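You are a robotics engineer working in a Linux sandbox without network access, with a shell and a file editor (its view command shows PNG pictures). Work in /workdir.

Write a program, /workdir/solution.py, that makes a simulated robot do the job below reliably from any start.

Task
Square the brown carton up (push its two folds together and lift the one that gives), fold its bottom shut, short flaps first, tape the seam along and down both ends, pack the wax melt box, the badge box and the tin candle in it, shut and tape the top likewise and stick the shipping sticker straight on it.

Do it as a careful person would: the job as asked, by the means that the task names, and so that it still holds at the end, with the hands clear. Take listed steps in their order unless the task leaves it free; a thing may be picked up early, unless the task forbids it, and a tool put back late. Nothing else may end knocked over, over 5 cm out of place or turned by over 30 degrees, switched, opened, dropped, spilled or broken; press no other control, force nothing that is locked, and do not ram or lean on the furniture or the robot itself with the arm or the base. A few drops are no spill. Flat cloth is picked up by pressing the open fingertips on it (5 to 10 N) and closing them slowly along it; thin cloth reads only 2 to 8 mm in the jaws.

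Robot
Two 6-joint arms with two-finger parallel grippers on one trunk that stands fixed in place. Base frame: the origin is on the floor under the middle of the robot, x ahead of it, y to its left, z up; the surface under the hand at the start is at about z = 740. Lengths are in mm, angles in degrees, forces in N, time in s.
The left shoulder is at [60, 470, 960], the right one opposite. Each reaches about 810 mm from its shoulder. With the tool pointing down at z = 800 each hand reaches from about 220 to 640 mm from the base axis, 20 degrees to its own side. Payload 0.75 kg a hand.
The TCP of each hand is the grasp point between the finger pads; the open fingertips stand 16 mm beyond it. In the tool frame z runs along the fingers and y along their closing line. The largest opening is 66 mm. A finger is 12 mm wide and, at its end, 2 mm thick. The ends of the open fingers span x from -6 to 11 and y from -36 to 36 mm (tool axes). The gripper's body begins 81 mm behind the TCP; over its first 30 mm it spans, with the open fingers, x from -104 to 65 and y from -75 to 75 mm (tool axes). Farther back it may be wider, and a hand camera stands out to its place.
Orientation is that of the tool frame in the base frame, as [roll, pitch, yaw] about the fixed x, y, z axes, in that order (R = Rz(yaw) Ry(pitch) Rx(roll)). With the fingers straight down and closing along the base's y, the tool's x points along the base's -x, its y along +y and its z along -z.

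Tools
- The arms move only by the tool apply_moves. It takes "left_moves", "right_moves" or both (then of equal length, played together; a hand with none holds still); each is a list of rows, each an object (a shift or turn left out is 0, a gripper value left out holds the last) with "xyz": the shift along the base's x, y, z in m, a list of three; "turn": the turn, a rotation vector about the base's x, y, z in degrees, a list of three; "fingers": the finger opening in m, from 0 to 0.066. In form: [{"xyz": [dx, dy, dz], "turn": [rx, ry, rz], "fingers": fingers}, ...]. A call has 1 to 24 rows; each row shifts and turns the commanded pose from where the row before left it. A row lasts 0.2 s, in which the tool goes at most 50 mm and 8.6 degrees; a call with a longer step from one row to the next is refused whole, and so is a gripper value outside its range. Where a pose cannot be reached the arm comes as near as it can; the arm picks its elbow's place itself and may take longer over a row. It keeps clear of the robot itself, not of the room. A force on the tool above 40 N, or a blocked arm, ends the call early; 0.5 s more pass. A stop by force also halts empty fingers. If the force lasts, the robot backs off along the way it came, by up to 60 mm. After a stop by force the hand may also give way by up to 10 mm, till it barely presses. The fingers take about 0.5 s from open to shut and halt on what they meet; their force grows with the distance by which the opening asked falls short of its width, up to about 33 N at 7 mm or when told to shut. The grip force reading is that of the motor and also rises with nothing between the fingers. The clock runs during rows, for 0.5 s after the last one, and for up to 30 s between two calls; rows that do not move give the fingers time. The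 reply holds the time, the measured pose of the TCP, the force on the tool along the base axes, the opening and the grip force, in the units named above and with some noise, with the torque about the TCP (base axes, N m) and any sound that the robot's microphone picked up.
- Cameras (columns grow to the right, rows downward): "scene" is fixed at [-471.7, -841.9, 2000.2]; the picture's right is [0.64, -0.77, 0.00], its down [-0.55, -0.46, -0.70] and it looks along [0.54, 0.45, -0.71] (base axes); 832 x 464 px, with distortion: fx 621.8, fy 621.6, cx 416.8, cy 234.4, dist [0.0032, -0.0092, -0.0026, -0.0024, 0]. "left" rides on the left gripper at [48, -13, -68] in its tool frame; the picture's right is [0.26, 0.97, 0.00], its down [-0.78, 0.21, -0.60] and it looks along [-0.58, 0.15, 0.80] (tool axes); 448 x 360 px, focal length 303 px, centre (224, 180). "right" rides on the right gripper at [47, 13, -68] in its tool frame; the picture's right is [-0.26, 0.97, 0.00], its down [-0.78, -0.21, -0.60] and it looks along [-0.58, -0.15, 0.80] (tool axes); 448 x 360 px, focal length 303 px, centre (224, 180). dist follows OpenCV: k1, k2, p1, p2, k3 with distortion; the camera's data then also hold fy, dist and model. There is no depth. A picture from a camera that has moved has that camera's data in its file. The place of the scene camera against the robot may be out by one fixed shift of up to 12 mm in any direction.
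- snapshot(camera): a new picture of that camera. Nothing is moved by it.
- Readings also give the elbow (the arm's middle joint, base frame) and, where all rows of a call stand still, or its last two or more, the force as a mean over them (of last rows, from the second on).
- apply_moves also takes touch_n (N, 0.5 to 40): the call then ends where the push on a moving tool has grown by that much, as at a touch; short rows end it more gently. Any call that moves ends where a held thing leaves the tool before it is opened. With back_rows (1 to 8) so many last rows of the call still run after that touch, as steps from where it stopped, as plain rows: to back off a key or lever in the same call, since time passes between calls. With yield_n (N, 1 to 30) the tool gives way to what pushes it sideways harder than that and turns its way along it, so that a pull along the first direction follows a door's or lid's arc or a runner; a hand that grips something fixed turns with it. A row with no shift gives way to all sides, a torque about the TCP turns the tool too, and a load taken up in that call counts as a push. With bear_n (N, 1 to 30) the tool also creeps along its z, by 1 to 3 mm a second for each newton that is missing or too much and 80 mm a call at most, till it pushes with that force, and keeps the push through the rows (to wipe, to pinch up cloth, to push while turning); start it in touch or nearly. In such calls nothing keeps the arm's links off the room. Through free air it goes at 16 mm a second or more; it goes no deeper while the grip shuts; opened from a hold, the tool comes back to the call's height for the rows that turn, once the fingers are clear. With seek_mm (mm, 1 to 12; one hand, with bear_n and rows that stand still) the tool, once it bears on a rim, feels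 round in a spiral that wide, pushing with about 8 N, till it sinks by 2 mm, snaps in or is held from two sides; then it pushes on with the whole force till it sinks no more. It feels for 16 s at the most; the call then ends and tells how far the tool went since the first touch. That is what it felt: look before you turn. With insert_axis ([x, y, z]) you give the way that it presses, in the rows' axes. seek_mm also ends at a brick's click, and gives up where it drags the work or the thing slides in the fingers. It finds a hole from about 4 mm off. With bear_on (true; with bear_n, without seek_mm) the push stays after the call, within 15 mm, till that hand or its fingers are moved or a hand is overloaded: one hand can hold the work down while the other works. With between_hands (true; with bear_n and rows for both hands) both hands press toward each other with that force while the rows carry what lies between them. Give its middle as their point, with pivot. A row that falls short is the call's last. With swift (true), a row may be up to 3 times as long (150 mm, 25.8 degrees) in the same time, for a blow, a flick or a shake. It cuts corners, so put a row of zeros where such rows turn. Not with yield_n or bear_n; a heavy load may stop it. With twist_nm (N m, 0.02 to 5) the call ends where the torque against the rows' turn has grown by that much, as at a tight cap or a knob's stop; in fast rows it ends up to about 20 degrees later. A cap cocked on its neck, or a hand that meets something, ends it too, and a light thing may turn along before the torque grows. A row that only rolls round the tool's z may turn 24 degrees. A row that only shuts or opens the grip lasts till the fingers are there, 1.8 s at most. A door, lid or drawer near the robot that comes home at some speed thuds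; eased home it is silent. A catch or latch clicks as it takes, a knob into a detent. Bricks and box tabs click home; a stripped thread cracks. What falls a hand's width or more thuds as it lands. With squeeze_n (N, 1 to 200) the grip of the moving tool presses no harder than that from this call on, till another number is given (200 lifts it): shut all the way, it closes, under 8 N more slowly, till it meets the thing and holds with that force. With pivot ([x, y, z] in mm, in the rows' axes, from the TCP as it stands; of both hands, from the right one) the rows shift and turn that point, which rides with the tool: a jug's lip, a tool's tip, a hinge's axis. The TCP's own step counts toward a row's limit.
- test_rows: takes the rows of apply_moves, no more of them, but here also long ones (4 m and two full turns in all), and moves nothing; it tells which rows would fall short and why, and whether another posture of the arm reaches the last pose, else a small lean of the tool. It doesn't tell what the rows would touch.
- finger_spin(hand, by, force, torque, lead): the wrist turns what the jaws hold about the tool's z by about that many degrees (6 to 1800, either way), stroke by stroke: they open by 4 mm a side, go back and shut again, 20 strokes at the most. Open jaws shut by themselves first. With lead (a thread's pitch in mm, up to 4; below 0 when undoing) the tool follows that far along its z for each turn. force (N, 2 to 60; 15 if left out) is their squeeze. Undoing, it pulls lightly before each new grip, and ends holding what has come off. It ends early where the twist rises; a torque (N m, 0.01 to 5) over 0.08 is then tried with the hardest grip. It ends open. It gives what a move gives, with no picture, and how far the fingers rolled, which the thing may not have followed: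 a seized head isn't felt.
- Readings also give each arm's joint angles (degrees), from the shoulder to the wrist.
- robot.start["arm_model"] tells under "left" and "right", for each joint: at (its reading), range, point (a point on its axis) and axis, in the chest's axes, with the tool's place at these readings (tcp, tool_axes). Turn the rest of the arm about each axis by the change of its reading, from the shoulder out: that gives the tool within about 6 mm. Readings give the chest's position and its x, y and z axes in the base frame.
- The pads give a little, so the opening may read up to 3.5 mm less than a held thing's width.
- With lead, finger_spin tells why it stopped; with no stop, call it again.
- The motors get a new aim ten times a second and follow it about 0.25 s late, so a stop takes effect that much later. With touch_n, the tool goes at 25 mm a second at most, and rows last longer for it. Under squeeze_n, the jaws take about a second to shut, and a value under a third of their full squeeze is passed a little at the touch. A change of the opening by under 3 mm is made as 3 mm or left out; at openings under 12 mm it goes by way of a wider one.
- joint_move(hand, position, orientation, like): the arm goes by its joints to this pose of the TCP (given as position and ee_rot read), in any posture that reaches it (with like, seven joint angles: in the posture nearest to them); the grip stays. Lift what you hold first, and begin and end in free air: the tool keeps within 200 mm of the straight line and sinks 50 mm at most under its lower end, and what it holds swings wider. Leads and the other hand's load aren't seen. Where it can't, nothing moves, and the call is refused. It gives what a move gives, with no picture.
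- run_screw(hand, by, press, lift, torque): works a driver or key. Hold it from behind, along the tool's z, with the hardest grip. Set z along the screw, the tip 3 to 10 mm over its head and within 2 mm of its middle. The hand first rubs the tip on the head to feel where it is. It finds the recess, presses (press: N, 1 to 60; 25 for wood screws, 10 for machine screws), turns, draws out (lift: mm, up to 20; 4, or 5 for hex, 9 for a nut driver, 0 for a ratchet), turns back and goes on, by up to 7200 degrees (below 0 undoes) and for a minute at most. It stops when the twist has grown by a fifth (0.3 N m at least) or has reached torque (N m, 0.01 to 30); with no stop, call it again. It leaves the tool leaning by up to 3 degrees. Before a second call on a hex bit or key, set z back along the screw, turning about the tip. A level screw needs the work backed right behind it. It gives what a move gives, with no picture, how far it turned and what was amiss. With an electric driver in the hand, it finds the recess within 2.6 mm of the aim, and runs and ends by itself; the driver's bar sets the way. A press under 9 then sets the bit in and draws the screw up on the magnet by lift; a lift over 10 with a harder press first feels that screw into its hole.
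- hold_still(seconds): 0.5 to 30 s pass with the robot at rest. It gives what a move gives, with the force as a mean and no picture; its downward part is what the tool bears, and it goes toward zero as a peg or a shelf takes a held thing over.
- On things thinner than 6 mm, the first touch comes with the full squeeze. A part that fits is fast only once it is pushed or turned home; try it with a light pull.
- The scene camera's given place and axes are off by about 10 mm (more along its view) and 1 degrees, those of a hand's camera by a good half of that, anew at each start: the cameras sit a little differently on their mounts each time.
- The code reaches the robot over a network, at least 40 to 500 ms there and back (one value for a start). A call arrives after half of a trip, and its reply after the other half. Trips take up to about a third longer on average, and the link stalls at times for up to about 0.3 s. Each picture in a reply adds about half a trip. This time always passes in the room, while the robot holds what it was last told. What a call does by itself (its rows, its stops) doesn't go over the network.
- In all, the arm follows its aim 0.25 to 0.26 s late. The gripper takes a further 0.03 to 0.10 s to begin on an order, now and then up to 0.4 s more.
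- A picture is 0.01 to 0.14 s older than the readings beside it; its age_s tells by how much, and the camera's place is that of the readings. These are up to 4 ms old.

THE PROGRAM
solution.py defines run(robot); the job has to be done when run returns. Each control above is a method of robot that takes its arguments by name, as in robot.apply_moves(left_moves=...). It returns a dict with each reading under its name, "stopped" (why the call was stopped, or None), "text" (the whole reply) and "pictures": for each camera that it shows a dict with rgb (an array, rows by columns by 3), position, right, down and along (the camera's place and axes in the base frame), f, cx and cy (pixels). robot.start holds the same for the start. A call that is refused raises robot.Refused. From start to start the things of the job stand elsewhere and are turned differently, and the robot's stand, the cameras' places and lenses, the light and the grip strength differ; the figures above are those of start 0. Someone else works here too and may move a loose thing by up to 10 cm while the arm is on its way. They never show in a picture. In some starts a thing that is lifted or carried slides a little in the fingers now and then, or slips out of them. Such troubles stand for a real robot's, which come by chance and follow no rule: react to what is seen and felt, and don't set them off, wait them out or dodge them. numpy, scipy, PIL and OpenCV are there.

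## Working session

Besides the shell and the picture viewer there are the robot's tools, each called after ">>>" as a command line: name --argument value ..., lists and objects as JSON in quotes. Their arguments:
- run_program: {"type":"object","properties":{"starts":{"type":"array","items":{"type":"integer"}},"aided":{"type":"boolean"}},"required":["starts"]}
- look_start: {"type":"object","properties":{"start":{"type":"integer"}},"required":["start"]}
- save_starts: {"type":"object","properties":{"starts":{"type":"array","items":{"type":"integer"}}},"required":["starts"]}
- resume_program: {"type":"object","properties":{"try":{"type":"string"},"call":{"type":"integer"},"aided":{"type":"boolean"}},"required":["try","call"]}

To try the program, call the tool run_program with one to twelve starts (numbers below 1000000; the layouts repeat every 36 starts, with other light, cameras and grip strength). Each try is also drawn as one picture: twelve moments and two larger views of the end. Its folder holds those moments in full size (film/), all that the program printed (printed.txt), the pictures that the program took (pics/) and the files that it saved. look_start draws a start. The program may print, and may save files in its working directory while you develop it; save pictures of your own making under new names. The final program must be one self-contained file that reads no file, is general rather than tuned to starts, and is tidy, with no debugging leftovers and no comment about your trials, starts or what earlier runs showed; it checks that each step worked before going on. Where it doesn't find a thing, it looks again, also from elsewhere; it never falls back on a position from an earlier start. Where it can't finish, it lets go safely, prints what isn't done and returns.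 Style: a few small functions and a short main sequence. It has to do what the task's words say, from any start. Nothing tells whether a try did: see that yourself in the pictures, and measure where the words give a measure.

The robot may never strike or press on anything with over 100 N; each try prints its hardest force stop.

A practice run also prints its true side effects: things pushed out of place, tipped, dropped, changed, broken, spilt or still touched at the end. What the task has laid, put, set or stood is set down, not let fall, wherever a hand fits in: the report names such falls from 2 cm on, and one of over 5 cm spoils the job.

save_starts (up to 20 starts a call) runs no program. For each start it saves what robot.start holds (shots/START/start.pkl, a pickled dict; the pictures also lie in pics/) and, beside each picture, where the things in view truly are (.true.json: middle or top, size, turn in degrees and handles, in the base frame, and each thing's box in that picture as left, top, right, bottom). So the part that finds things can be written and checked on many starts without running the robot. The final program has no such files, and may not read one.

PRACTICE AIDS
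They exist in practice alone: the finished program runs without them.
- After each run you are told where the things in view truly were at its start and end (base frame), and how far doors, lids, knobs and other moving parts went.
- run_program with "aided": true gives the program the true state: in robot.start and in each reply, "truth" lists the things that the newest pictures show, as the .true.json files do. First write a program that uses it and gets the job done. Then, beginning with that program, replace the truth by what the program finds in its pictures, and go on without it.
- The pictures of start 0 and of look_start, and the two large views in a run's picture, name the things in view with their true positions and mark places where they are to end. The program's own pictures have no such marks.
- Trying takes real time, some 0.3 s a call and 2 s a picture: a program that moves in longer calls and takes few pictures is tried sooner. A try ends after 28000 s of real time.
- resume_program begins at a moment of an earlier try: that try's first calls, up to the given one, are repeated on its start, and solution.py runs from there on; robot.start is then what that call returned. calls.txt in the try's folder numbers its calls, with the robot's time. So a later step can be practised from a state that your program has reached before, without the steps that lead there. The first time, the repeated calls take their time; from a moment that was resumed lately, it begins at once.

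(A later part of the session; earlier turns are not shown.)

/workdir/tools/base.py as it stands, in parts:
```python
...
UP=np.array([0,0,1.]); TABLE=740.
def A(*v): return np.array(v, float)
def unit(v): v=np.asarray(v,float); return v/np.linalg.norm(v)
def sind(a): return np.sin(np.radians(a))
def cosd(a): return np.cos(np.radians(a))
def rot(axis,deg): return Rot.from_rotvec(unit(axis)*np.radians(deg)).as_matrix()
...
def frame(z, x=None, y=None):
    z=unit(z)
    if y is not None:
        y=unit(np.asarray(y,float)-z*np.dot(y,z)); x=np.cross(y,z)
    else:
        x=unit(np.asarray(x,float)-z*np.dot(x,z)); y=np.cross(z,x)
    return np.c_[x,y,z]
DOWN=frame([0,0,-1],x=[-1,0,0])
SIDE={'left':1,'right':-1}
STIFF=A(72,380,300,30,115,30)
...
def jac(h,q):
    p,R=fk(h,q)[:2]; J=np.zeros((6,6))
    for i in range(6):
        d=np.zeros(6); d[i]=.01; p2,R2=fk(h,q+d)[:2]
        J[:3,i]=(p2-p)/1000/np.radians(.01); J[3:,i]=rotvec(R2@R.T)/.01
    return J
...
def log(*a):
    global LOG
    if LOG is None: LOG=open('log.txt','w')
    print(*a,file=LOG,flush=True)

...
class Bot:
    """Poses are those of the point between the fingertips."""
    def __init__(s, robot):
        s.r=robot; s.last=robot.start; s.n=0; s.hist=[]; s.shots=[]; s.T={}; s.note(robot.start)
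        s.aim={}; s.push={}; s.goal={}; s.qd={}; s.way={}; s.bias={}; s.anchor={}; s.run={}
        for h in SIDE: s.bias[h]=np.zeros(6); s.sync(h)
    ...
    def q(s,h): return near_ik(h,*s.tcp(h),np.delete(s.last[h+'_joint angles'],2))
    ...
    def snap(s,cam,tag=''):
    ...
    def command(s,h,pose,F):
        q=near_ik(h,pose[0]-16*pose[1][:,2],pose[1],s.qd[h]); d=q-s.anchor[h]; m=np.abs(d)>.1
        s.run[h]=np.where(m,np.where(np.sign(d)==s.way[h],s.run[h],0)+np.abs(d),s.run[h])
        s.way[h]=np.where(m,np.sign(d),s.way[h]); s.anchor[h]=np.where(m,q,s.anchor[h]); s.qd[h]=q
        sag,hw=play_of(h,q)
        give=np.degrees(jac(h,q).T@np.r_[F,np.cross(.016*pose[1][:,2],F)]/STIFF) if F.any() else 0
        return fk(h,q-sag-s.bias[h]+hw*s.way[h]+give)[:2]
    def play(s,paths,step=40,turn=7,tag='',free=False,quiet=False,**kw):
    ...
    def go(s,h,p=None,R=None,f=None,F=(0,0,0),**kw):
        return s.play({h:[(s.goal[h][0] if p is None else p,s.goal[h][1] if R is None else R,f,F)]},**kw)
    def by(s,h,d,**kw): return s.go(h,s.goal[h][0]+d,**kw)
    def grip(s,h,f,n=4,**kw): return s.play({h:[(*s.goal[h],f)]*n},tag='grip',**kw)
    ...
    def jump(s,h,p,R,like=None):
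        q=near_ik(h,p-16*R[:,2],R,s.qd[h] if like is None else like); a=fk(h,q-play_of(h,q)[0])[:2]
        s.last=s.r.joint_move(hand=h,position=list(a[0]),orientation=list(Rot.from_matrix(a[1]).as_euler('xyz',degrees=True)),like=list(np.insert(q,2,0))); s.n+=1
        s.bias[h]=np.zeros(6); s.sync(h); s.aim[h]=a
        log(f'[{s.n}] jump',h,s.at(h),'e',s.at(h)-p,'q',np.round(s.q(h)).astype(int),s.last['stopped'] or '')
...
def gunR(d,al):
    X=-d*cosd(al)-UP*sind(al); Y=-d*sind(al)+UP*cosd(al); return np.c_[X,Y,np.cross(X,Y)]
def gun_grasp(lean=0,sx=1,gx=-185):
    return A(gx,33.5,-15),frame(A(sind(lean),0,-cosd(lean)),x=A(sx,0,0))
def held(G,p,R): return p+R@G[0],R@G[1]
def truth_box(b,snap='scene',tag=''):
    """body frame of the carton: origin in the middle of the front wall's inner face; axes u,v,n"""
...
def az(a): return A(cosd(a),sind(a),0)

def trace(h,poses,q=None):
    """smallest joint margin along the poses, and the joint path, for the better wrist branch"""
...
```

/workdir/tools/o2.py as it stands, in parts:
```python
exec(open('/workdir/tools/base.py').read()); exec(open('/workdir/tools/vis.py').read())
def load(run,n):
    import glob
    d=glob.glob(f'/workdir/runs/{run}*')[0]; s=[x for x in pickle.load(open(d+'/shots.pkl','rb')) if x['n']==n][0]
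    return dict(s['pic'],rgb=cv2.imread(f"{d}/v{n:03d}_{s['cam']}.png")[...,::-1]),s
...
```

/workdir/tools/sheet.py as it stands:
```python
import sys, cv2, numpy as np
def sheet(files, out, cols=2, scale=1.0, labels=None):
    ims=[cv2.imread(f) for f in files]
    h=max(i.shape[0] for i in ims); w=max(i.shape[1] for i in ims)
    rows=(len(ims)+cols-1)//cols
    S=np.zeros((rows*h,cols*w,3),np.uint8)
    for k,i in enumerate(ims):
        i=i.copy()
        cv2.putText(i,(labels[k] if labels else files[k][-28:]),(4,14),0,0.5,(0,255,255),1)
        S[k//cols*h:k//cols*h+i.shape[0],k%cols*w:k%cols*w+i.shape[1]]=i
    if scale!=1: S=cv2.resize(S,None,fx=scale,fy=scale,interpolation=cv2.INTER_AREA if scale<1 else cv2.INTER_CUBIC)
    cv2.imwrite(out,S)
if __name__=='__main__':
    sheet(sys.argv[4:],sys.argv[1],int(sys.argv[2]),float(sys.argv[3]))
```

View /workdir/view/a.png

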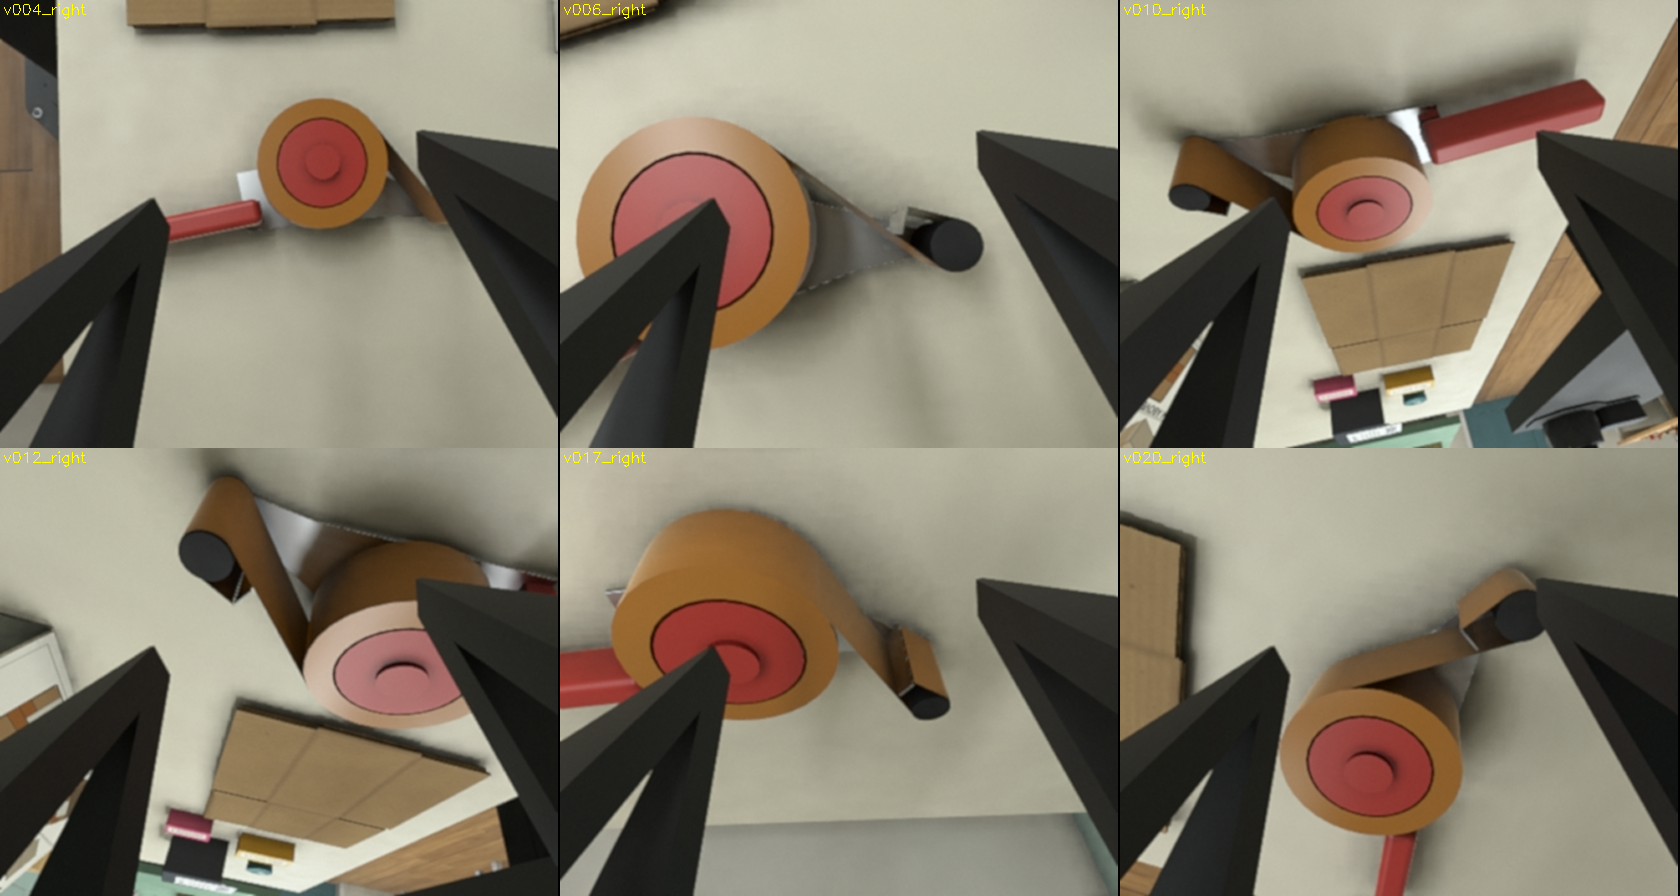

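```bash
cd /workdir
cat > tools/e31.py <<'E'
def run(robot):
    b=Bot(robot); B=truth_box(b)
    u=unit(B['R'][:,0]*A(1,1,0)); a0=np.degrees(np.arctan2(u[1],u[0])); c0=B['c']*A(1,1,0)+970*UP; c1=A(385,-70,970)
    def pose(t,sx): u=az(a0*(1-t)); return c0+(c1-c0)*t-76.7*np.cross(UP,u),frame(-UP,x=sx*u)
    m,Q,sx=max([(*trace('right',[pose(t,sx) for t in (0,.3,.6,1)]),sx) for sx in (1,-1)],key=lambda x:x[0]); log(m,Q[0],Q[-1])
    b.by('left',A(0,120,20)); b.by('right',A(0,-30,40),f=50)
    p,R=pose(0,sx); b.go('right',p+70*UP,R,50,free=True); b.go('right',p,step=20,free=True); b.grip('right',0); truth_box(b)
    b.play({'right':[(pose(t,sx)[0]+3*UP,pose(t,sx)[1]) for t in (0,.2,.4,.6,.8,1)]+[pose(1,sx)]},step=15,turn=6); truth_box(b)
    b.grip('right',40); b.by('right',50*UP); B=truth_box(b)
    u=unit(B['R'][:,0]*A(1,1,0)); w=np.cross(UP,u); c=B['c']*A(1,1,0)+917*UP
    def at(h,ph,r=58,off=7): s=SIDE[h]; return c+s*w*75+r*(-s*w*sind(ph)+UP*cosd(ph))+off*(s*w*cosd(ph)+UP*sind(ph))
    RS={h:frame(-s*w*sind(35)-UP*cosd(35),x=-s*w) for h,s in SIDE.items()}
    for h in SIDE:
        p=at(h,0,off=35)+60*UP; m,Q=trace(h,[(p,RS[h])]+[(at(h,a),RS[h]) for a in (0,45,90)]); log(h,m,Q[0],b.q(h)); b.go(h,p,RS[h],0)
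    b.play({h:[(at(h,0,off=25),RS[h],0)] for h in SIDE},free=True); truth_box(b)
    F={h:0 for h in SIDE}
    for a in (0,8,16,28,40,52,64,76,88):
        n={h:-s*w*cosd(a)-UP*sind(a) for h,s in SIDE.items()}
        b.play({h:[(at(h,a),RS[h],0,n[h]*(min(7,a/2)+F[h]))] for h in SIDE},step=8,tag=f'ph{a}')
        for h in SIDE: F[h]=np.clip(F[h]+.3*(b.goal[h][0]-b.at(h))@n[h],-4,7)
        if a in (16,40,64,88): truth_box(b)
    robot.hold_still(seconds=15)
    b.play({h:[(at(h,a,off=9),RS[h]) for a in (75,60,45,30)]+[(at(h,30)+A(0,40*SIDE[h],70),RS[h])] for h in SIDE},step=10); truth_box(b)
E
cat tools/base.py tools/e31.py > solution.py
```

```text
(no output)
```

>>> resume_program --try "043_start33" --call 196 --aided true

```text
start 33: the program ran to its end; ended at 285 s after 32 calls; force stops 0; side effects: none; picture: runs/045_start33/film.png
truly, at the start (base frame, mm): brown carton middle [469.0, -5.0, 742.0], turned -90.0 degrees; wax melt box middle [469.0, 180.0, 756.0], turned 0.0 degrees; brown carton inside top [424.0, -5.0, 818.0], turned -90.0 degrees; badge box middle [612.0, 133.0, 754.0], turned 179.0 degrees; tin candle middle [457.0, 272.0, 758.0], turned 40.0 degrees; shipping sticker middle [554.0, 290.0, 815.0], turned -90.0 degrees; brown carton front bottom flap middle [380.0, -5.0, 742.0], turned to 0.0 degrees (shut 90.0, open 0.0); brown carton back bottom flap middle [380.0, -155.0, 751.0], turned to 0.0 degrees (shut 90.0, open 0.0); brown carton left bottom flap middle [384.0, 25.0, 748.0], turned to 0.0 degrees (shut 90.0, open 0.0); label feeder middle [580.0, 290.0, 777.0], turned -90.0 degrees; brown carton right bottom flap middle [384.0, -185.0, 744.0], turned to -0.0 degrees (shut 90.0, open 0.0);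 brown carton left wall middle [469.0, 25.0, 748.0], turned to 2.0 degrees (shut 90.0, open 0.0); brown carton back wall middle [469.0, -155.0, 751.0], turned to 178.0 degrees (shut 90.0, open 0.0); brown carton right wall middle [469.0, -185.0, 744.0], turned to 2.0 degrees (shut 90.0, open 0.0); brown carton left top flap middle [554.0, 25.0, 748.0], turned to 0.0 degrees (shut 90.0, open 0.0); brown carton front top flap middle [558.0, -5.0, 742.0], turned to 0.0 degrees (shut 90.0, open 0.0)
truly, at the end (base frame, mm): brown carton middle [384.0, -146.0, 866.0], turned -4.0 degrees; wax melt box middle [469.0, 180.0, 756.0], turned 0.0 degrees; badge box middle [612.0, 133.0, 754.0], turned 179.0 degrees; tin candle middle [457.0, 272.0, 758.0], turned 40.0 degrees; shipping sticker middle [554.0, 290.0, 815.0], turned -90.0 degrees; brown carton back bottom flap middle [392.0, -23.0, 940.0], turned to 52.4 degrees (shut 90.0, open 0.0); brown carton front bottom flap middle [386.0, -117.0, 941.0], turned to 50.6 degrees (shut 90.0, open 0.0); brown carton left bottom flap middle [320.0, -65.0, 915.0], turned to 87.1 degrees (shut 90.0, open 0.0); brown carton right bottom flap middle [457.0, -74.0, 915.0], turned to 87.1 degrees (shut 90.0, open 0.0); brown carton back wall middle [394.0, 7.0, 866.0], turned to 90.1 degrees (shut 90.0, open 0.0); brown carton left wall middle [282.0, -62.0, 866.0], turned to 89.9 degrees (shut 90.0, open 0.0); brown carton right wall middle [496.0, -76.0, 866.0], turned to 89.9 degrees (shut 90.0, open 0.0); brown carton back top flap middle [394.0, 6.0, 778.0], turned to 1.7 degrees (shut 90.0, open 0.0); brown carton front top flap middle [384.0, -146.0, 778.0], turned to -0.2 degrees (shut 90.0, open 0.0); brown carton left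 top flap middle [282.0, -62.0, 782.0], turned to 0.0 degrees (shut 90.0, open 0.0); brown carton right top flap middle [496.0, -76.0, 782.0], turned to -0.0 degrees (shut 90.0, open 0.0)
truly, parts that move: brown carton front bottom flap turns from 90 (shut) to 0 (open) degrees: 0 at the start, -1.3 to 86.3 on the way, 50.6 at the end; brown carton back bottom flap turns from 90 (shut) to 0 (open) degrees: 0 at the start, -1.4 to 89.7 on the way, 52.4 at the end; brown carton left bottom flap turns from 90 (shut) to 0 (open) degrees: 0 at the start, 0 to 89.7 on the way, 87.1 at the end; brown carton right bottom flap turns from 90 (shut) to 0 (open) degrees: -0 at the start, -0 to 89.7 on the way, 87.1 at the end; brown carton left wall turns from 90 (shut) to 0 (open) degrees: 2 at the start, 2 to 91.4 on the way, 89.9 at the end; brown carton back wall turns from 90 (shut) to 0 (open) degrees: 178 at the start, 88.6 to 178 on the way, 90.1 at the end; brown carton right wall turns from 90 (shut) to 0 (open) degrees: 2 at the start, 2 to 91.4 on the way, 89.9 at the end; brown carton left top flap turns from 90 (shut) to 0 (open) degrees: 0 at the start, 0 to 0 on the way, 0 at the end
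```

```bash
cd /workdir && tools/lg | grep -v "box o" | cut -c1-150; python3 tools/show.py - 4 400 all
```

```text
 [1] snap scene bbf=-1 btf=0 bw=89 fbf=-1 lbf=85 ltf=0 lw=91 rbf=83 rtf=-0 rw=91 ([273.0, -116.0, 866.0], -73.0, 90)
42.60659457615782 [59.2 11.8 88.9 0. 79.4 132.2] [44.8 20.3 76.3 0. 83.4 44.8]
[2] l [325.2 127.6 1057.7] e [-0.6 0.7 6.7] F [3 -3 0] op 0.0 q [44 -6 102 20 56 143]
[3] r [361.6 -225. 1078.8] e [0.7 0. 1.7] F [1 0 -3] op 49.7 q [20 1 90 35 88 92]
[4] r [273.1 -116.7 1041.8] e [0.4 -2.9 1.8] F [-2 -3 -2] op 49.7 q [59 10 78 0 92 132]
[5] r [275.4 -113.5 972.2] e [2.7 0.3 2.2] F [1 0 2] op 49.7 q [59 12 88 0 80 132]
[6] grip r [274.9 -113.2 970.7] e [2.2 0.6 0.7] F [2 1 9] op 2.3 q [59 12 89 0 79 132]
 [7] snap scene bbf=-1 bw=89 fbf=0 ftf=1 lbf=85 ltf=0 lw=91 rbf=83 rtf=-0 rw=91 ([273.0, -116.0, 866.0], -75.0, 90)
[8] r [382.4 -145.1 972. ] e [-2.6 1.6 2. ] F [-3 -2 5] op 2.3 q [45 20 76 0 84 46]
 [9] snap scene bbf=-1 btf=1 bw=93 fbf=0 ftf=-1 lbf=85 ltf=0 lw=87 rbf=83 rtf=-0 rw=87 ([381.0, -145.0, 868.0], -3.0, 90)
[10] grip r [383.4 -144.7 969. ] e [-1.6 2. -1. ] F [1 1 2] op 40.2 q [45 21 76 0 84 45]
[11] r [382.3 -145.8 1016.9] e [-2.7 0.9 -3.1] F [0 0 -1] op 40.2 q [45 20 67 0 93 45]
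 [12] snap scene bbf=-1 btf=1 bw=93 fbf=0 ftf=-1 lbf=85 ltf=0 lw=87 rbf=83 rtf=-0 rw=87 ([380.0, -145.0, 866.0], -3.0, 90)
left 33.32979402770718 [41.9 19.6 72.4 29. 67.2 122.3] [43.9 -6.9 102.3 20.6 56. 142.5]
[13] l [392.4 43.3 1038.4] e [-1.1 2.2 3.4] F [-3 3 -1] op 0.0 q [42 19 73 30 67 122]
right 53.62872544907901 [28.1 0.1 99.1 32.8 64.9 111.2] [45. 20.3 67.1 0.4 93.4 45.1]
[14] r [379.4 -176.2 1036.2] e [-2.1 2.3 1.2] F [4 2 1] op 0.0 q [29 0 99 33 65 111]
[15] l [392.4 33.4 980. ] e [-0.6 2.3 5. ] F [0 0 0] op 0.0 q [43 22 80 32 58 117]
[15] r [380. -167.5 975.6] e [-2. 1.1 0.6] F [1 -1 2] op 0.0 q [30 4 106 36 55 106]
 [16] snap scene bbf=-1 btf=1 bw=93 fbf=0 ftf=-1 lbf=85 ltf=0 lw=87 rbf=83 rtf=-0 rw=87 ([380.0, -145.0, 866.0], -3.0, 90)
[17] ph0 l [393.3 15. 975.2] e [1.3 1.9 0.2] F [-3 4 -1] op 0.0 q [44 25 76 30 59 120]
[17] ph0 r [382.8 -152.7 972.2] e [-0.2 -2.1 -2.8] F [-3 -3 0] op 0.0 q [32 6 104 35 54 108]
[18] ph8 l [391. 4. 976.7] e [-0.5 -1. 1.3] F [-1 6 1] op 0.0 q [45 26 74 30 59 121]
[18] ph8 r [382.9 -141.5 973.5] e [-0.5 1. -1.9] F [-3 -6 1] op 0.0 q [33 7 103 35 53 109]
[19] ph16 l [389.6 -6.2 976.3] e [-1.5 -3.1 1.6] F [-3 9 1] op 0.0 q [46 27 72 30 59 122]
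[19] ph16 r [381.7 -131.8 973.7] e [-2.2 2.6 -1. ] F [-3 -8 1] op 0.0 q [34 7 102 36 53 110]
 [20] snap scene bbf=18 btf=1 bw=91 fbf=21 ftf=0 lbf=85 ltf=0 lw=89 rbf=83 rtf=-0 rw=89 ([382.0, -147.0, 866.0], -3.0, 90)
[21] ph28 l [390.2 -14. 972.1] e [-0.2 0.9 0.6] F [-3 10 3] op 0.0 q [47 29 70 29 59 124]
[21] ph28 r [382.5 -122.1 970. ] e [-2. 0.5 -1.5] F [-3 -9 2] op 0.0 q [35 9 101 35 52 111]
[22] ph40 l [389.4 -26.5 964.9] e [-0.5 -0.8 -1. ] F [-2 8 3] op 0.0 q [48 31 68 29 59 124]
[22] ph40 r [383.4 -111.7 963.4] e [-1.7 0.1 -2.6] F [-2 -6 3] op 0.0 q [37 10 100 34 52 113]
 [23] snap scene bbf=39 btf=1 bw=90 fbf=40 ftf=0 lbf=86 ltf=0 lw=90 rbf=86 rtf=-0 rw=90 ([382.0, -147.0, 866.0], -4.0, 90)
[24] ph52 l [388.9 -36. 956. ] e [-0.5 -0.8 -2.2] F [-3 8 3] op 0.0 q [49 33 66 29 58 125]
[24] ph52 r [384.1 -102.1 953.9] e [-1.6 0.2 -4.4] F [-3 -6 4] op 0.0 q [37 12 99 35 50 112]
[25] ph64 l [388.7 -43.6 946.1] e [-0.2 -0.8 -2.6] F [-6 8 3] op 0.0 q [49 35 65 28 57 126]
[25] ph64 r [385. -95.8 944.6] e [-1.1 -1.1 -4.2] F [-4 -5 3] op 0.0 q [38 14 99 35 49 112]
 [26] snap scene bbf=63 btf=0 bw=90 fbf=62 ftf=1 lbf=88 ltf=0 lw=90 rbf=88 rtf=-0 rw=90 ([383.0, -148.0, 866.0], -4.0, 90)
[27] ph76 l [390.4 -48.7 937. ] e [1.8 -0.4 -0.9] F [-2 6 4] op 0.0 q [50 36 64 28 56 125]
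[27] ph76 r [386. -90.6 934.7] e [-0.4 -1.5 -3.1] F [0 -4 6] op 0.0 q [39 15 99 35 47 112]
[28] ph88 l [390.6 -50.3 925.6] e [2.2 1.2 -0.4] F [1 1 5] op 0.0 q [50 36 66 29 54 125]
[28] ph88 r [386.7 -86.7 924.2] e [0.1 -0.7 -1.8] F [-1 -3 5] op 0.0 q [39 16 99 37 46 110]
 [29] snap scene bbf=86 btf=2 bw=90 fbf=84 ftf=-0 lbf=90 ltf=0 lw=90 rbf=90 rtf=-0 rw=90 ([384.0, -146.0, 866.0], -4.0, 90)
[30] l [391. 21.4 1041.7] e [0.6 -1.8 1. ] F [0 -1 -2] op 0.0 q [44 22 67 28 68 125]
[30] r [383.5 -160. 1040.6] e [-1.2 0.7 -0.1] F [1 1 -3] op 0.0 q [30 2 96 32 65 114]
 [31] snap scene bbf=52 btf=2 bw=90 fbf=51 ftf=-0 lbf=87 ltf=0 lw=90 rbf=87 rtf=-0 rw=90 ([384.0, -146.0, 866.0], -4.0, 90)
```

View /workdir/view/a.png

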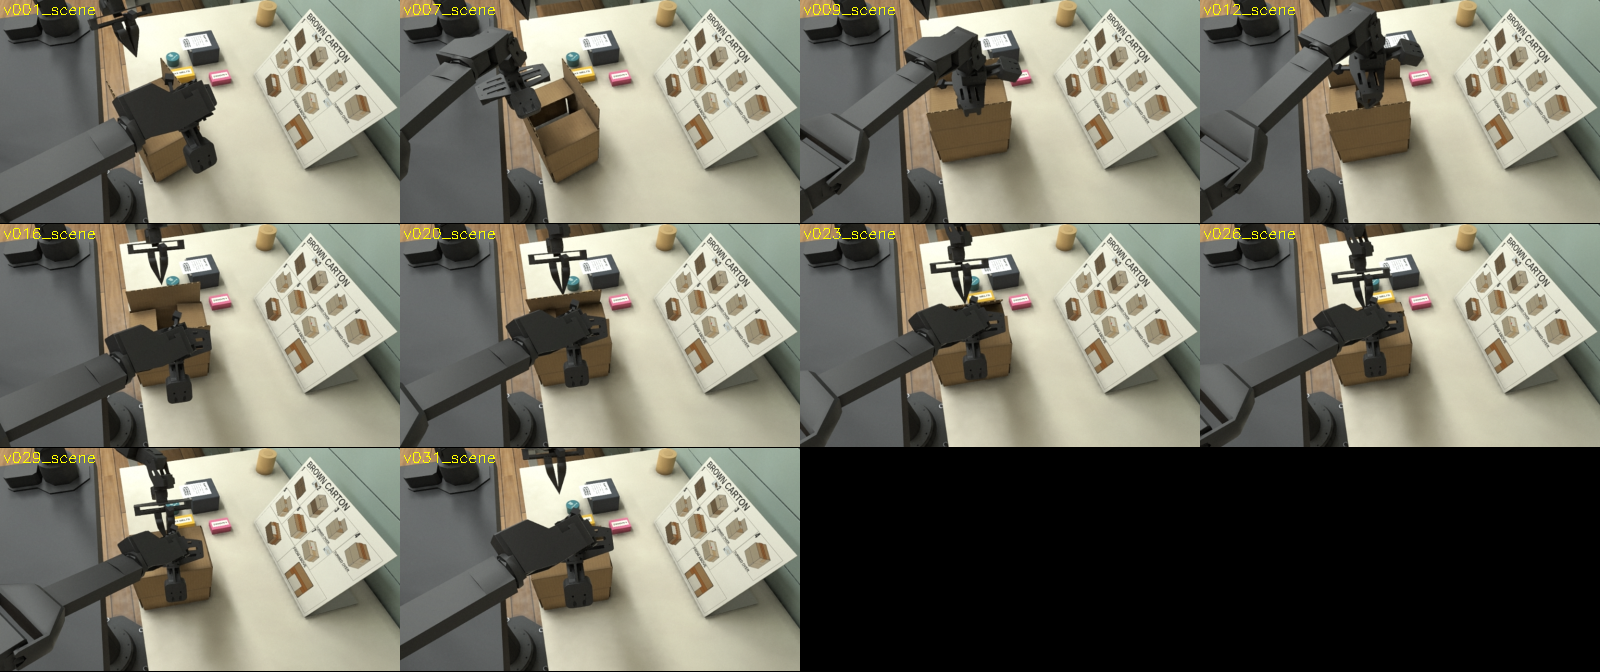

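```bash
cd /workdir
python3 - <<'E'
s=open('/workdir/tools/base.py').read()
s=s.replace("s.aim={}; s.push={};","s.tool={h:A(0,0,16) for h in SIDE}; s.load={h:(0,np.zeros(3)) for h in SIDE}; s.aim={}; s.push={};")
s=s.replace("give=np.degrees(jac(h,q).T@np.r_[F,np.cross(.016*pose[1][:,2],F)]/STIFF) if F.any() else 0",
"W=s.load[h][0]*UP; M=(np.cross(pose[1]@s.tool[h],F)+np.cross(pose[1]@s.load[h][1],W))/1000\n        give=np.degrees(jac(h,q).T@np.r_[F+W,M]/STIFF) if F.any() or W.any() else 0")
s+='''
GG=gun_grasp(0,-1,-191)
def gun_in_hand(b):
    b.tool['right']=GG[1].T@(-GG[0])+A(0,0,16); b.load['right']=(4,GG[1].T@(A(-115,50,0)-GG[0])+A(0,0,16))
def gunlog(b,cam='scene'):
    b.T={}; b.snap(cam); t=b.T.get('red tape gun')
    p,R=b.pose('right'); Rg=R@GG[1].T; o=p-Rg@GG[0]
    log('   read roller',o,'centre',o+Rg@A(-141.5,50.5,0),'X',Rg[:,0]*100)
    if t: log('   true centre',t['centre'],'X',unit(np.array(t['centre'])-t['handles'][0])*100 if 'handles' in t else '',t['yaw'],t['tilt'],[(k,v) for k,v in t.items() if k not in('name','centre','size','yaw','tilt','foot_top_z','handles','box')])
    for n,t in b.T.items():
        if 'tape' in n and 'gun' not in n: log('   ',t)
'''
open('/workdir/tools/base.py','w').write(s)
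E
cat > tools/e32.py <<'E'
def run(robot):
    b=Bot(robot); B=truth_box(b)
    u=unit(B['R'][:,0]*A(1,1,0)); w=np.cross(UP,u); c=B['c']*A(1,1,0)+920.5*UP
    Rg=rot(UP,7); o=A(456,-646,769)+Rg@A(141.5,-50.5,0); p,R=held(GG,o,Rg)
    b.go('right',A(400,-400,1040),DOWN,50); b.jump('right',p+200*UP,R)
    b.go('right',p+60*UP,R,50,free=True); gunlog(b,'right')
    t=b.T['red tape gun']; Rg=rot(UP,t['yaw']); p,R=held(GG,A(*t['centre'])+Rg@A(141.5,-50.5,0),Rg)
    b.go('right',p+30*UP,R,50,free=True); b.go('right',p,R,50,step=15,free=True)
    b.grip('right',0,6); gun_in_hand(b)
    b.by('right',100*UP,step=15,tag='lift'); gunlog(b,'right')
    b.by('right',200*UP,free=True)
    d=-u; G=lambda a,z,al:held(GG,c+a*u+z*UP,gunR(d,al))
    path=[G(150,-50,92),G(121,-50,92),G(121,5,90),G(100,13,80),G(0,13,60),G(-100,13,45),G(-121,0,42),G(-121,-50,42)]
    m,Q=trace('right',path); log(m,Q[0],Q[-1])
    pre=held(GG,c+150*u-190*w+20*UP,gunR(d,92)); m,Q=trace('right',[b.goal['right'],pre]+path,b.q('right')); log('direct',m,Q[-1])
    b.go('right',*pre,free=True,tag='upright'); gunlog(b,'right'); gunlog(b)
    la=rot(UP,125)@u; RL=frame(-la*sind(50)-UP*cosd(50),x=-la)
    b.go('left',c-30*u+75*UP,RL,66,free=True)
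    b.go('left',c-30*u+3*UP,F=-8*UP,step=8); truth_box(b)
    b.go('left',F=-16*UP); truth_box(b); b.snap('left')
    b.go('right',*held(GG,c+150*u+20*UP,gunR(d,92)),free=True); b.go('right',*path[0],free=True); gunlog(b); gunlog(b,'right')
E
cat tools/base.py tools/e32.py > solution.py; tail -1 runs/045_start33/calls.txt
```

```text
228 285.2 s snapshot
```

>>> resume_program --try "045_start33" --call 228 --aided true

```text
start 33: the program ran to its end; ended at 311 s after 24 calls; force stops 0; side effects: order carton back bottom is still touched; order gun is still touched; picture: runs/046_start33/film.png
truly, at the start (base frame, mm): brown carton middle [469.0, -5.0, 742.0], turned -90.0 degrees; wax melt box middle [469.0, 180.0, 756.0], turned 0.0 degrees; brown carton inside top [424.0, -5.0, 818.0], turned -90.0 degrees; badge box middle [612.0, 133.0, 754.0], turned 179.0 degrees; tin candle middle [457.0, 272.0, 758.0], turned 40.0 degrees; shipping sticker middle [554.0, 290.0, 815.0], turned -90.0 degrees; brown carton front bottom flap middle [380.0, -5.0, 742.0], turned to 0.0 degrees (shut 90.0, open 0.0); brown carton back bottom flap middle [380.0, -155.0, 751.0], turned to 0.0 degrees (shut 90.0, open 0.0); brown carton left bottom flap middle [384.0, 25.0, 748.0], turned to 0.0 degrees (shut 90.0, open 0.0); label feeder middle [580.0, 290.0, 777.0], turned -90.0 degrees; brown carton right bottom flap middle [384.0, -185.0, 744.0], turned to -0.0 degrees (shut 90.0, open 0.0); brown carton left wall middle [469.0, 25.0, 748.0], turned to 2.0 degrees (shut 90.0, open 0.0); brown carton back wall middle [469.0, -155.0, 751.0], turned to 178.0 degrees (shut 90.0, open 0.0); brown carton right wall middle [469.0, -185.0, 744.0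], turned to 2.0 degrees (shut 90.0, open 0.0); brown carton left top flap middle [554.0, 25.0, 748.0], turned to 0.0 degrees (shut 90.0, open 0.0); brown carton front top flap middle [558.0, -5.0, 742.0], turned to 0.0 degrees (shut 90.0, open 0.0)
truly, at the end (base frame, mm): brown carton middle [384.0, -144.0, 866.0], turned -4.0 degrees; wax melt box middle [469.0, 180.0, 756.0], turned 0.0 degrees; brown carton inside top [389.0, -67.0, 911.0], turned -4.0 degrees; badge box middle [612.0, 133.0, 754.0], turned 179.0 degrees; tin candle middle [457.0, 272.0, 758.0], turned 40.0 degrees; shipping sticker middle [554.0, 290.0, 815.0], turned -90.0 degrees; brown carton left bottom flap middle [320.0, -63.0, 913.0], turned to 90.0 degrees (shut 90.0, open 0.0); brown carton back bottom flap middle [391.0, -29.0, 917.0], turned to 90.3 degrees (shut 90.0, open 0.0); brown carton front bottom flap middle [386.0, -115.0, 941.0], turned to 50.6 degrees (shut 90.0, open 0.0); red tape gun middle [599.0, -47.0, 1016.0], turned 90.0 degrees; brown carton left wall middle [282.0, -60.0, 866.0], turned to 89.9 degrees (shut 90.0, open 0.0); brown carton back wall middle [394.0, 9.0, 866.0], turned to 90.1 degrees (shut 90.0, open 0.0); brown carton right bottom flap middle [458.0, -72.0, 913.0], turned to 90.0 degrees (shut 90.0, open 0.0); brown carton right wall middle [496.0, -74.0, 866.0], turned to 89.9 degrees (shut 90.0, open 0.0); brown carton front top flap middle [384.0, -144.0, 778.0], turned to -0.1 degrees (shut 90.0, open 0.0); brown carton right top flap middle [496.0, -74.0, 781.0], turned to -0.0 degrees (shut 90.0, open 0.0)
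truly, parts that move: brown carton front bottom flap turns from 90 (shut) to 0 (open) degrees: 0 at the start, -1.3 to 86.3 on the way, 50.6 at the end; brown carton back bottom flap turns from 90 (shut) to 0 (open) degrees: 0 at the start, -1.4 to 90.3 on the way, 90.3 at the end; brown carton left bottom flap turns from 90 (shut) to 0 (open) degrees: 0 at the start, 0 to 90 on the way, 90 at the end; brown carton right bottom flap turns from 90 (shut) to 0 (open) degrees: -0 at the start, -0 to 90 on the way, 90 at the end; brown carton left wall turns from 90 (shut) to 0 (open) degrees: 2 at the start, 2 to 91.4 on the way, 89.9 at the end; brown carton back wall turns from 90 (shut) to 0 (open) degrees: 178 at the start, 88.6 to 178 on the way, 90.1 at the end; brown carton right wall turns from 90 (shut) to 0 (open) degrees: 2 at the start, 2 to 91.4 on the way, 89.9 at the end; brown carton left top flap turns from 90 (shut) to 0 (open) degrees: 0 at the start, 0 to 0 on the way, 0 at the end
```

```bash
cd /workdir && tools/lg | grep -v "box o" | cut -c1-150; python3 tools/show.py - 4 420 all
```

```text
 [1] snap scene bbf=52 btf=2 bw=90 fbf=51 ftf=-0 lbf=87 ltf=0 lw=90 rbf=87 rtf=-0 rw=90 ([384.0, -146.0, 866.0], -4.0, 90)
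[2] r [401.7 -400.3 1047.9] e [1.7 -0.3 7.9] F [4 0 1] op 49.7 q [11 -2 92 1 91 11]
[3] jump right [409.7 -669.8 961.3] e [0.8 -0.9 7.3] q [-30 9 94 0 76 -37] 
[4] r [408.9 -670.3 812.7] e [-0.1 -1.4 -1.3] F [1 1 2] op 49.7 q [-30 22 107 0 52 -37]
 [5] snap right bbf=52 btf=2 bw=90 fbf=51 lbf=87 ltf=0 lw=90 rbf=87 rtf=-0 rw=90 ([384.0, -146.0, 866.0], -4.0, 90)
 read roller [602.5 -680.6 827.4] centre [456. -647.5 827.6] X [99.3 12. -0.2]
 true centre [456.0, -646.0, 769.0] X [95.3 30.4 0. ] 7.0 0 []
[6] r [410.4 -671. 785.8] e [1.5 -2.1 1.8] F [1 0 1] op 49.7 q [-30 25 107 0 47 -37]
[7] r [408.1 -669.9 753.5] e [-0.9 -1. -0.5] F [1 0 1] op 49.7 q [-30 30 108 0 42 -37]
[8] grip r [407.9 -669.8 753. ] e [-1.1 -0.9 -1. ] F [1 -1 4] op 22.1 q [-30 30 108 0 42 -37]
[9] lift r [407. -666.4 850.3] e [-2. 2.5 -3.7] F [0 -1 -7] op 21.6 q [-30 17 105 0 57 -37]
 [10] snap right bbf=52 btf=2 bw=90 fbf=51 lbf=87 ltf=0 lw=90 rbf=87 rtf=-0 rw=90 ([384.0, -146.0, 866.0], -4.0, 90)
 read roller [600.7 -675.7 864.9] centre [454. -643.3 865.2] X [99.2 12.5 -0.2]
 true centre [457.0, -645.0, 858.0] X [95.1 26.4 -15.9] 5.0 9 []
[11] r [408.5 -666.1 1051.4] e [-0.5 2.8 -2.6] F [1 0 -6] op 21.6 q [-29 8 78 0 94 -37]
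14.425804936437316 [20.4 43.3 61.5 96.5 66.8 75.8] [70.6 -2.4 145.2 160.6 54.4 -36.4]
direct -5.086026334638973 [70.6 -2.4 145.2 160.6 54.4 -36.4]
[12] upright r [454. -547. 1075.5] e [-113.4 -290.8 -54.7] F [-6 2 -6] op 21.6 q [-20 27 50 20 125 5]
 right hand out of reach, approached as far as the arm can: row 6 (row 6: joint 5 at its end (1 is at the shoulder); short by 10.0 mm and 3.0 degrees)
 [13] snap right bbf=52 btf=2 bw=90 fbf=51 lbf=87 ltf=0 lw=90 rbf=87 rtf=-0 rw=90 ([384.0, -146.0, 866.0], -4.0, 90)
 read roller [619. -622.3 1005.1] centre [508.5 -547.9 1074.5] X [89.9 -20.6 -38.6]
 true centre [495.0, -534.0, 1048.0] X [56.1 26.5 -78.4] 11.0 66 []
 [14] snap scene bbf=52 btf=2 bw=90 fbf=51 lbf=87 ltf=0 lw=90 rbf=87 rtf=-0 rw=90 ([384.0, -146.0, 866.0], -4.0, 90)
 read roller [619. -622.3 1005.1] centre [508.5 -547.9 1074.5] X [89.9 -20.6 -38.6]
 true centre [495.0, -534.0, 1048.0] X [56.1 26.5 -78.4] 11.0 66 []
[15] l [363. -56.5 1008.9] e [3.9 10.8 13.4] F [0 1 2] op 66.0 q [60 19 86 3 27 175]
 left hand out of reach, approached as far as the arm can: row 6 (row 6: joint 6 at its end (1 is at the shoulder); short by 11.0 mm and 4.0 degrees)
[16] l [361.6 -69.9 923. ] e [2.6 -2.6 -0.5] F [1 0 13] op 66.0 q [61 27 91 3 13 174]
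 [17] snap scene bbf=90 btf=3 bw=90 fbf=51 ftf=-0 lbf=90 ltf=0 lw=90 rbf=90 rw=90 ([384.0, -144.0, 866.0], -4.0, 90)
[18] l [360.7 -69.9 922.1] e [1.7 -2.6 -1.4] F [1 -1 21] op 66.0 q [61 27 91 3 13 172]
 [19] snap scene bbf=90 btf=3 bw=90 fbf=51 ftf=-0 lbf=90 ltf=0 lw=90 rbf=90 rw=90 ([384.0, -144.0, 866.0], -4.0, 90)
 [20] snap left bbf=90 bw=90 fbf=51 ftf=-0 lbf=90 ltf=0 lw=90 rbf=90 rw=90 ([384.0, -144.0, 866.0], -4.0, 90)
[21] r [456.8 -537.5 1077.8] e [-122.9 -470.9 -52.5] F [-3 1 -6] op 21.6 q [-19 27 50 22 126 8]
 right hand out of reach, approached as far as the arm can: row 1 (row 1: joint 5 at its end (1 is at the shoulder); short by 30.0 mm and 5.0 degrees)
[22] r [578. -61.3 1055.4] e [-1.7 5.2 -4.8] F [-6 -1 -3] op 21.6 q [21 44 62 98 67 74]
 [23] snap scene bbf=90 bw=90 fbf=51 ftf=-0 lbf=90 lw=90 rbf=90 rtf=-0 rw=90 ([384.0, -144.0, 866.0], -4.0, 90)
 read roller [538.6 -71.5 865.2] centre [592.7 -76.7 1005.3] X [-2.6 1.4 -100. ]
 true centre [598.0, -46.0, 1016.0] X [19. 64.5 -74. ] 90.0 132 []
 [24] snap right bbf=90 bw=90 fbf=51 ftf=-0 lbf=90 lw=90 rbf=90 rtf=-0 rw=90 ([384.0, -144.0, 866.0], -4.0, 90)
 read roller [538.6 -71.5 865.2] centre [592.7 -76.7 1005.3] X [-2.6 1.4 -100. ]
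 true centre [599.0, -47.0, 1016.0] X [19. 64.5 -74. ] 90.0 132 []
```

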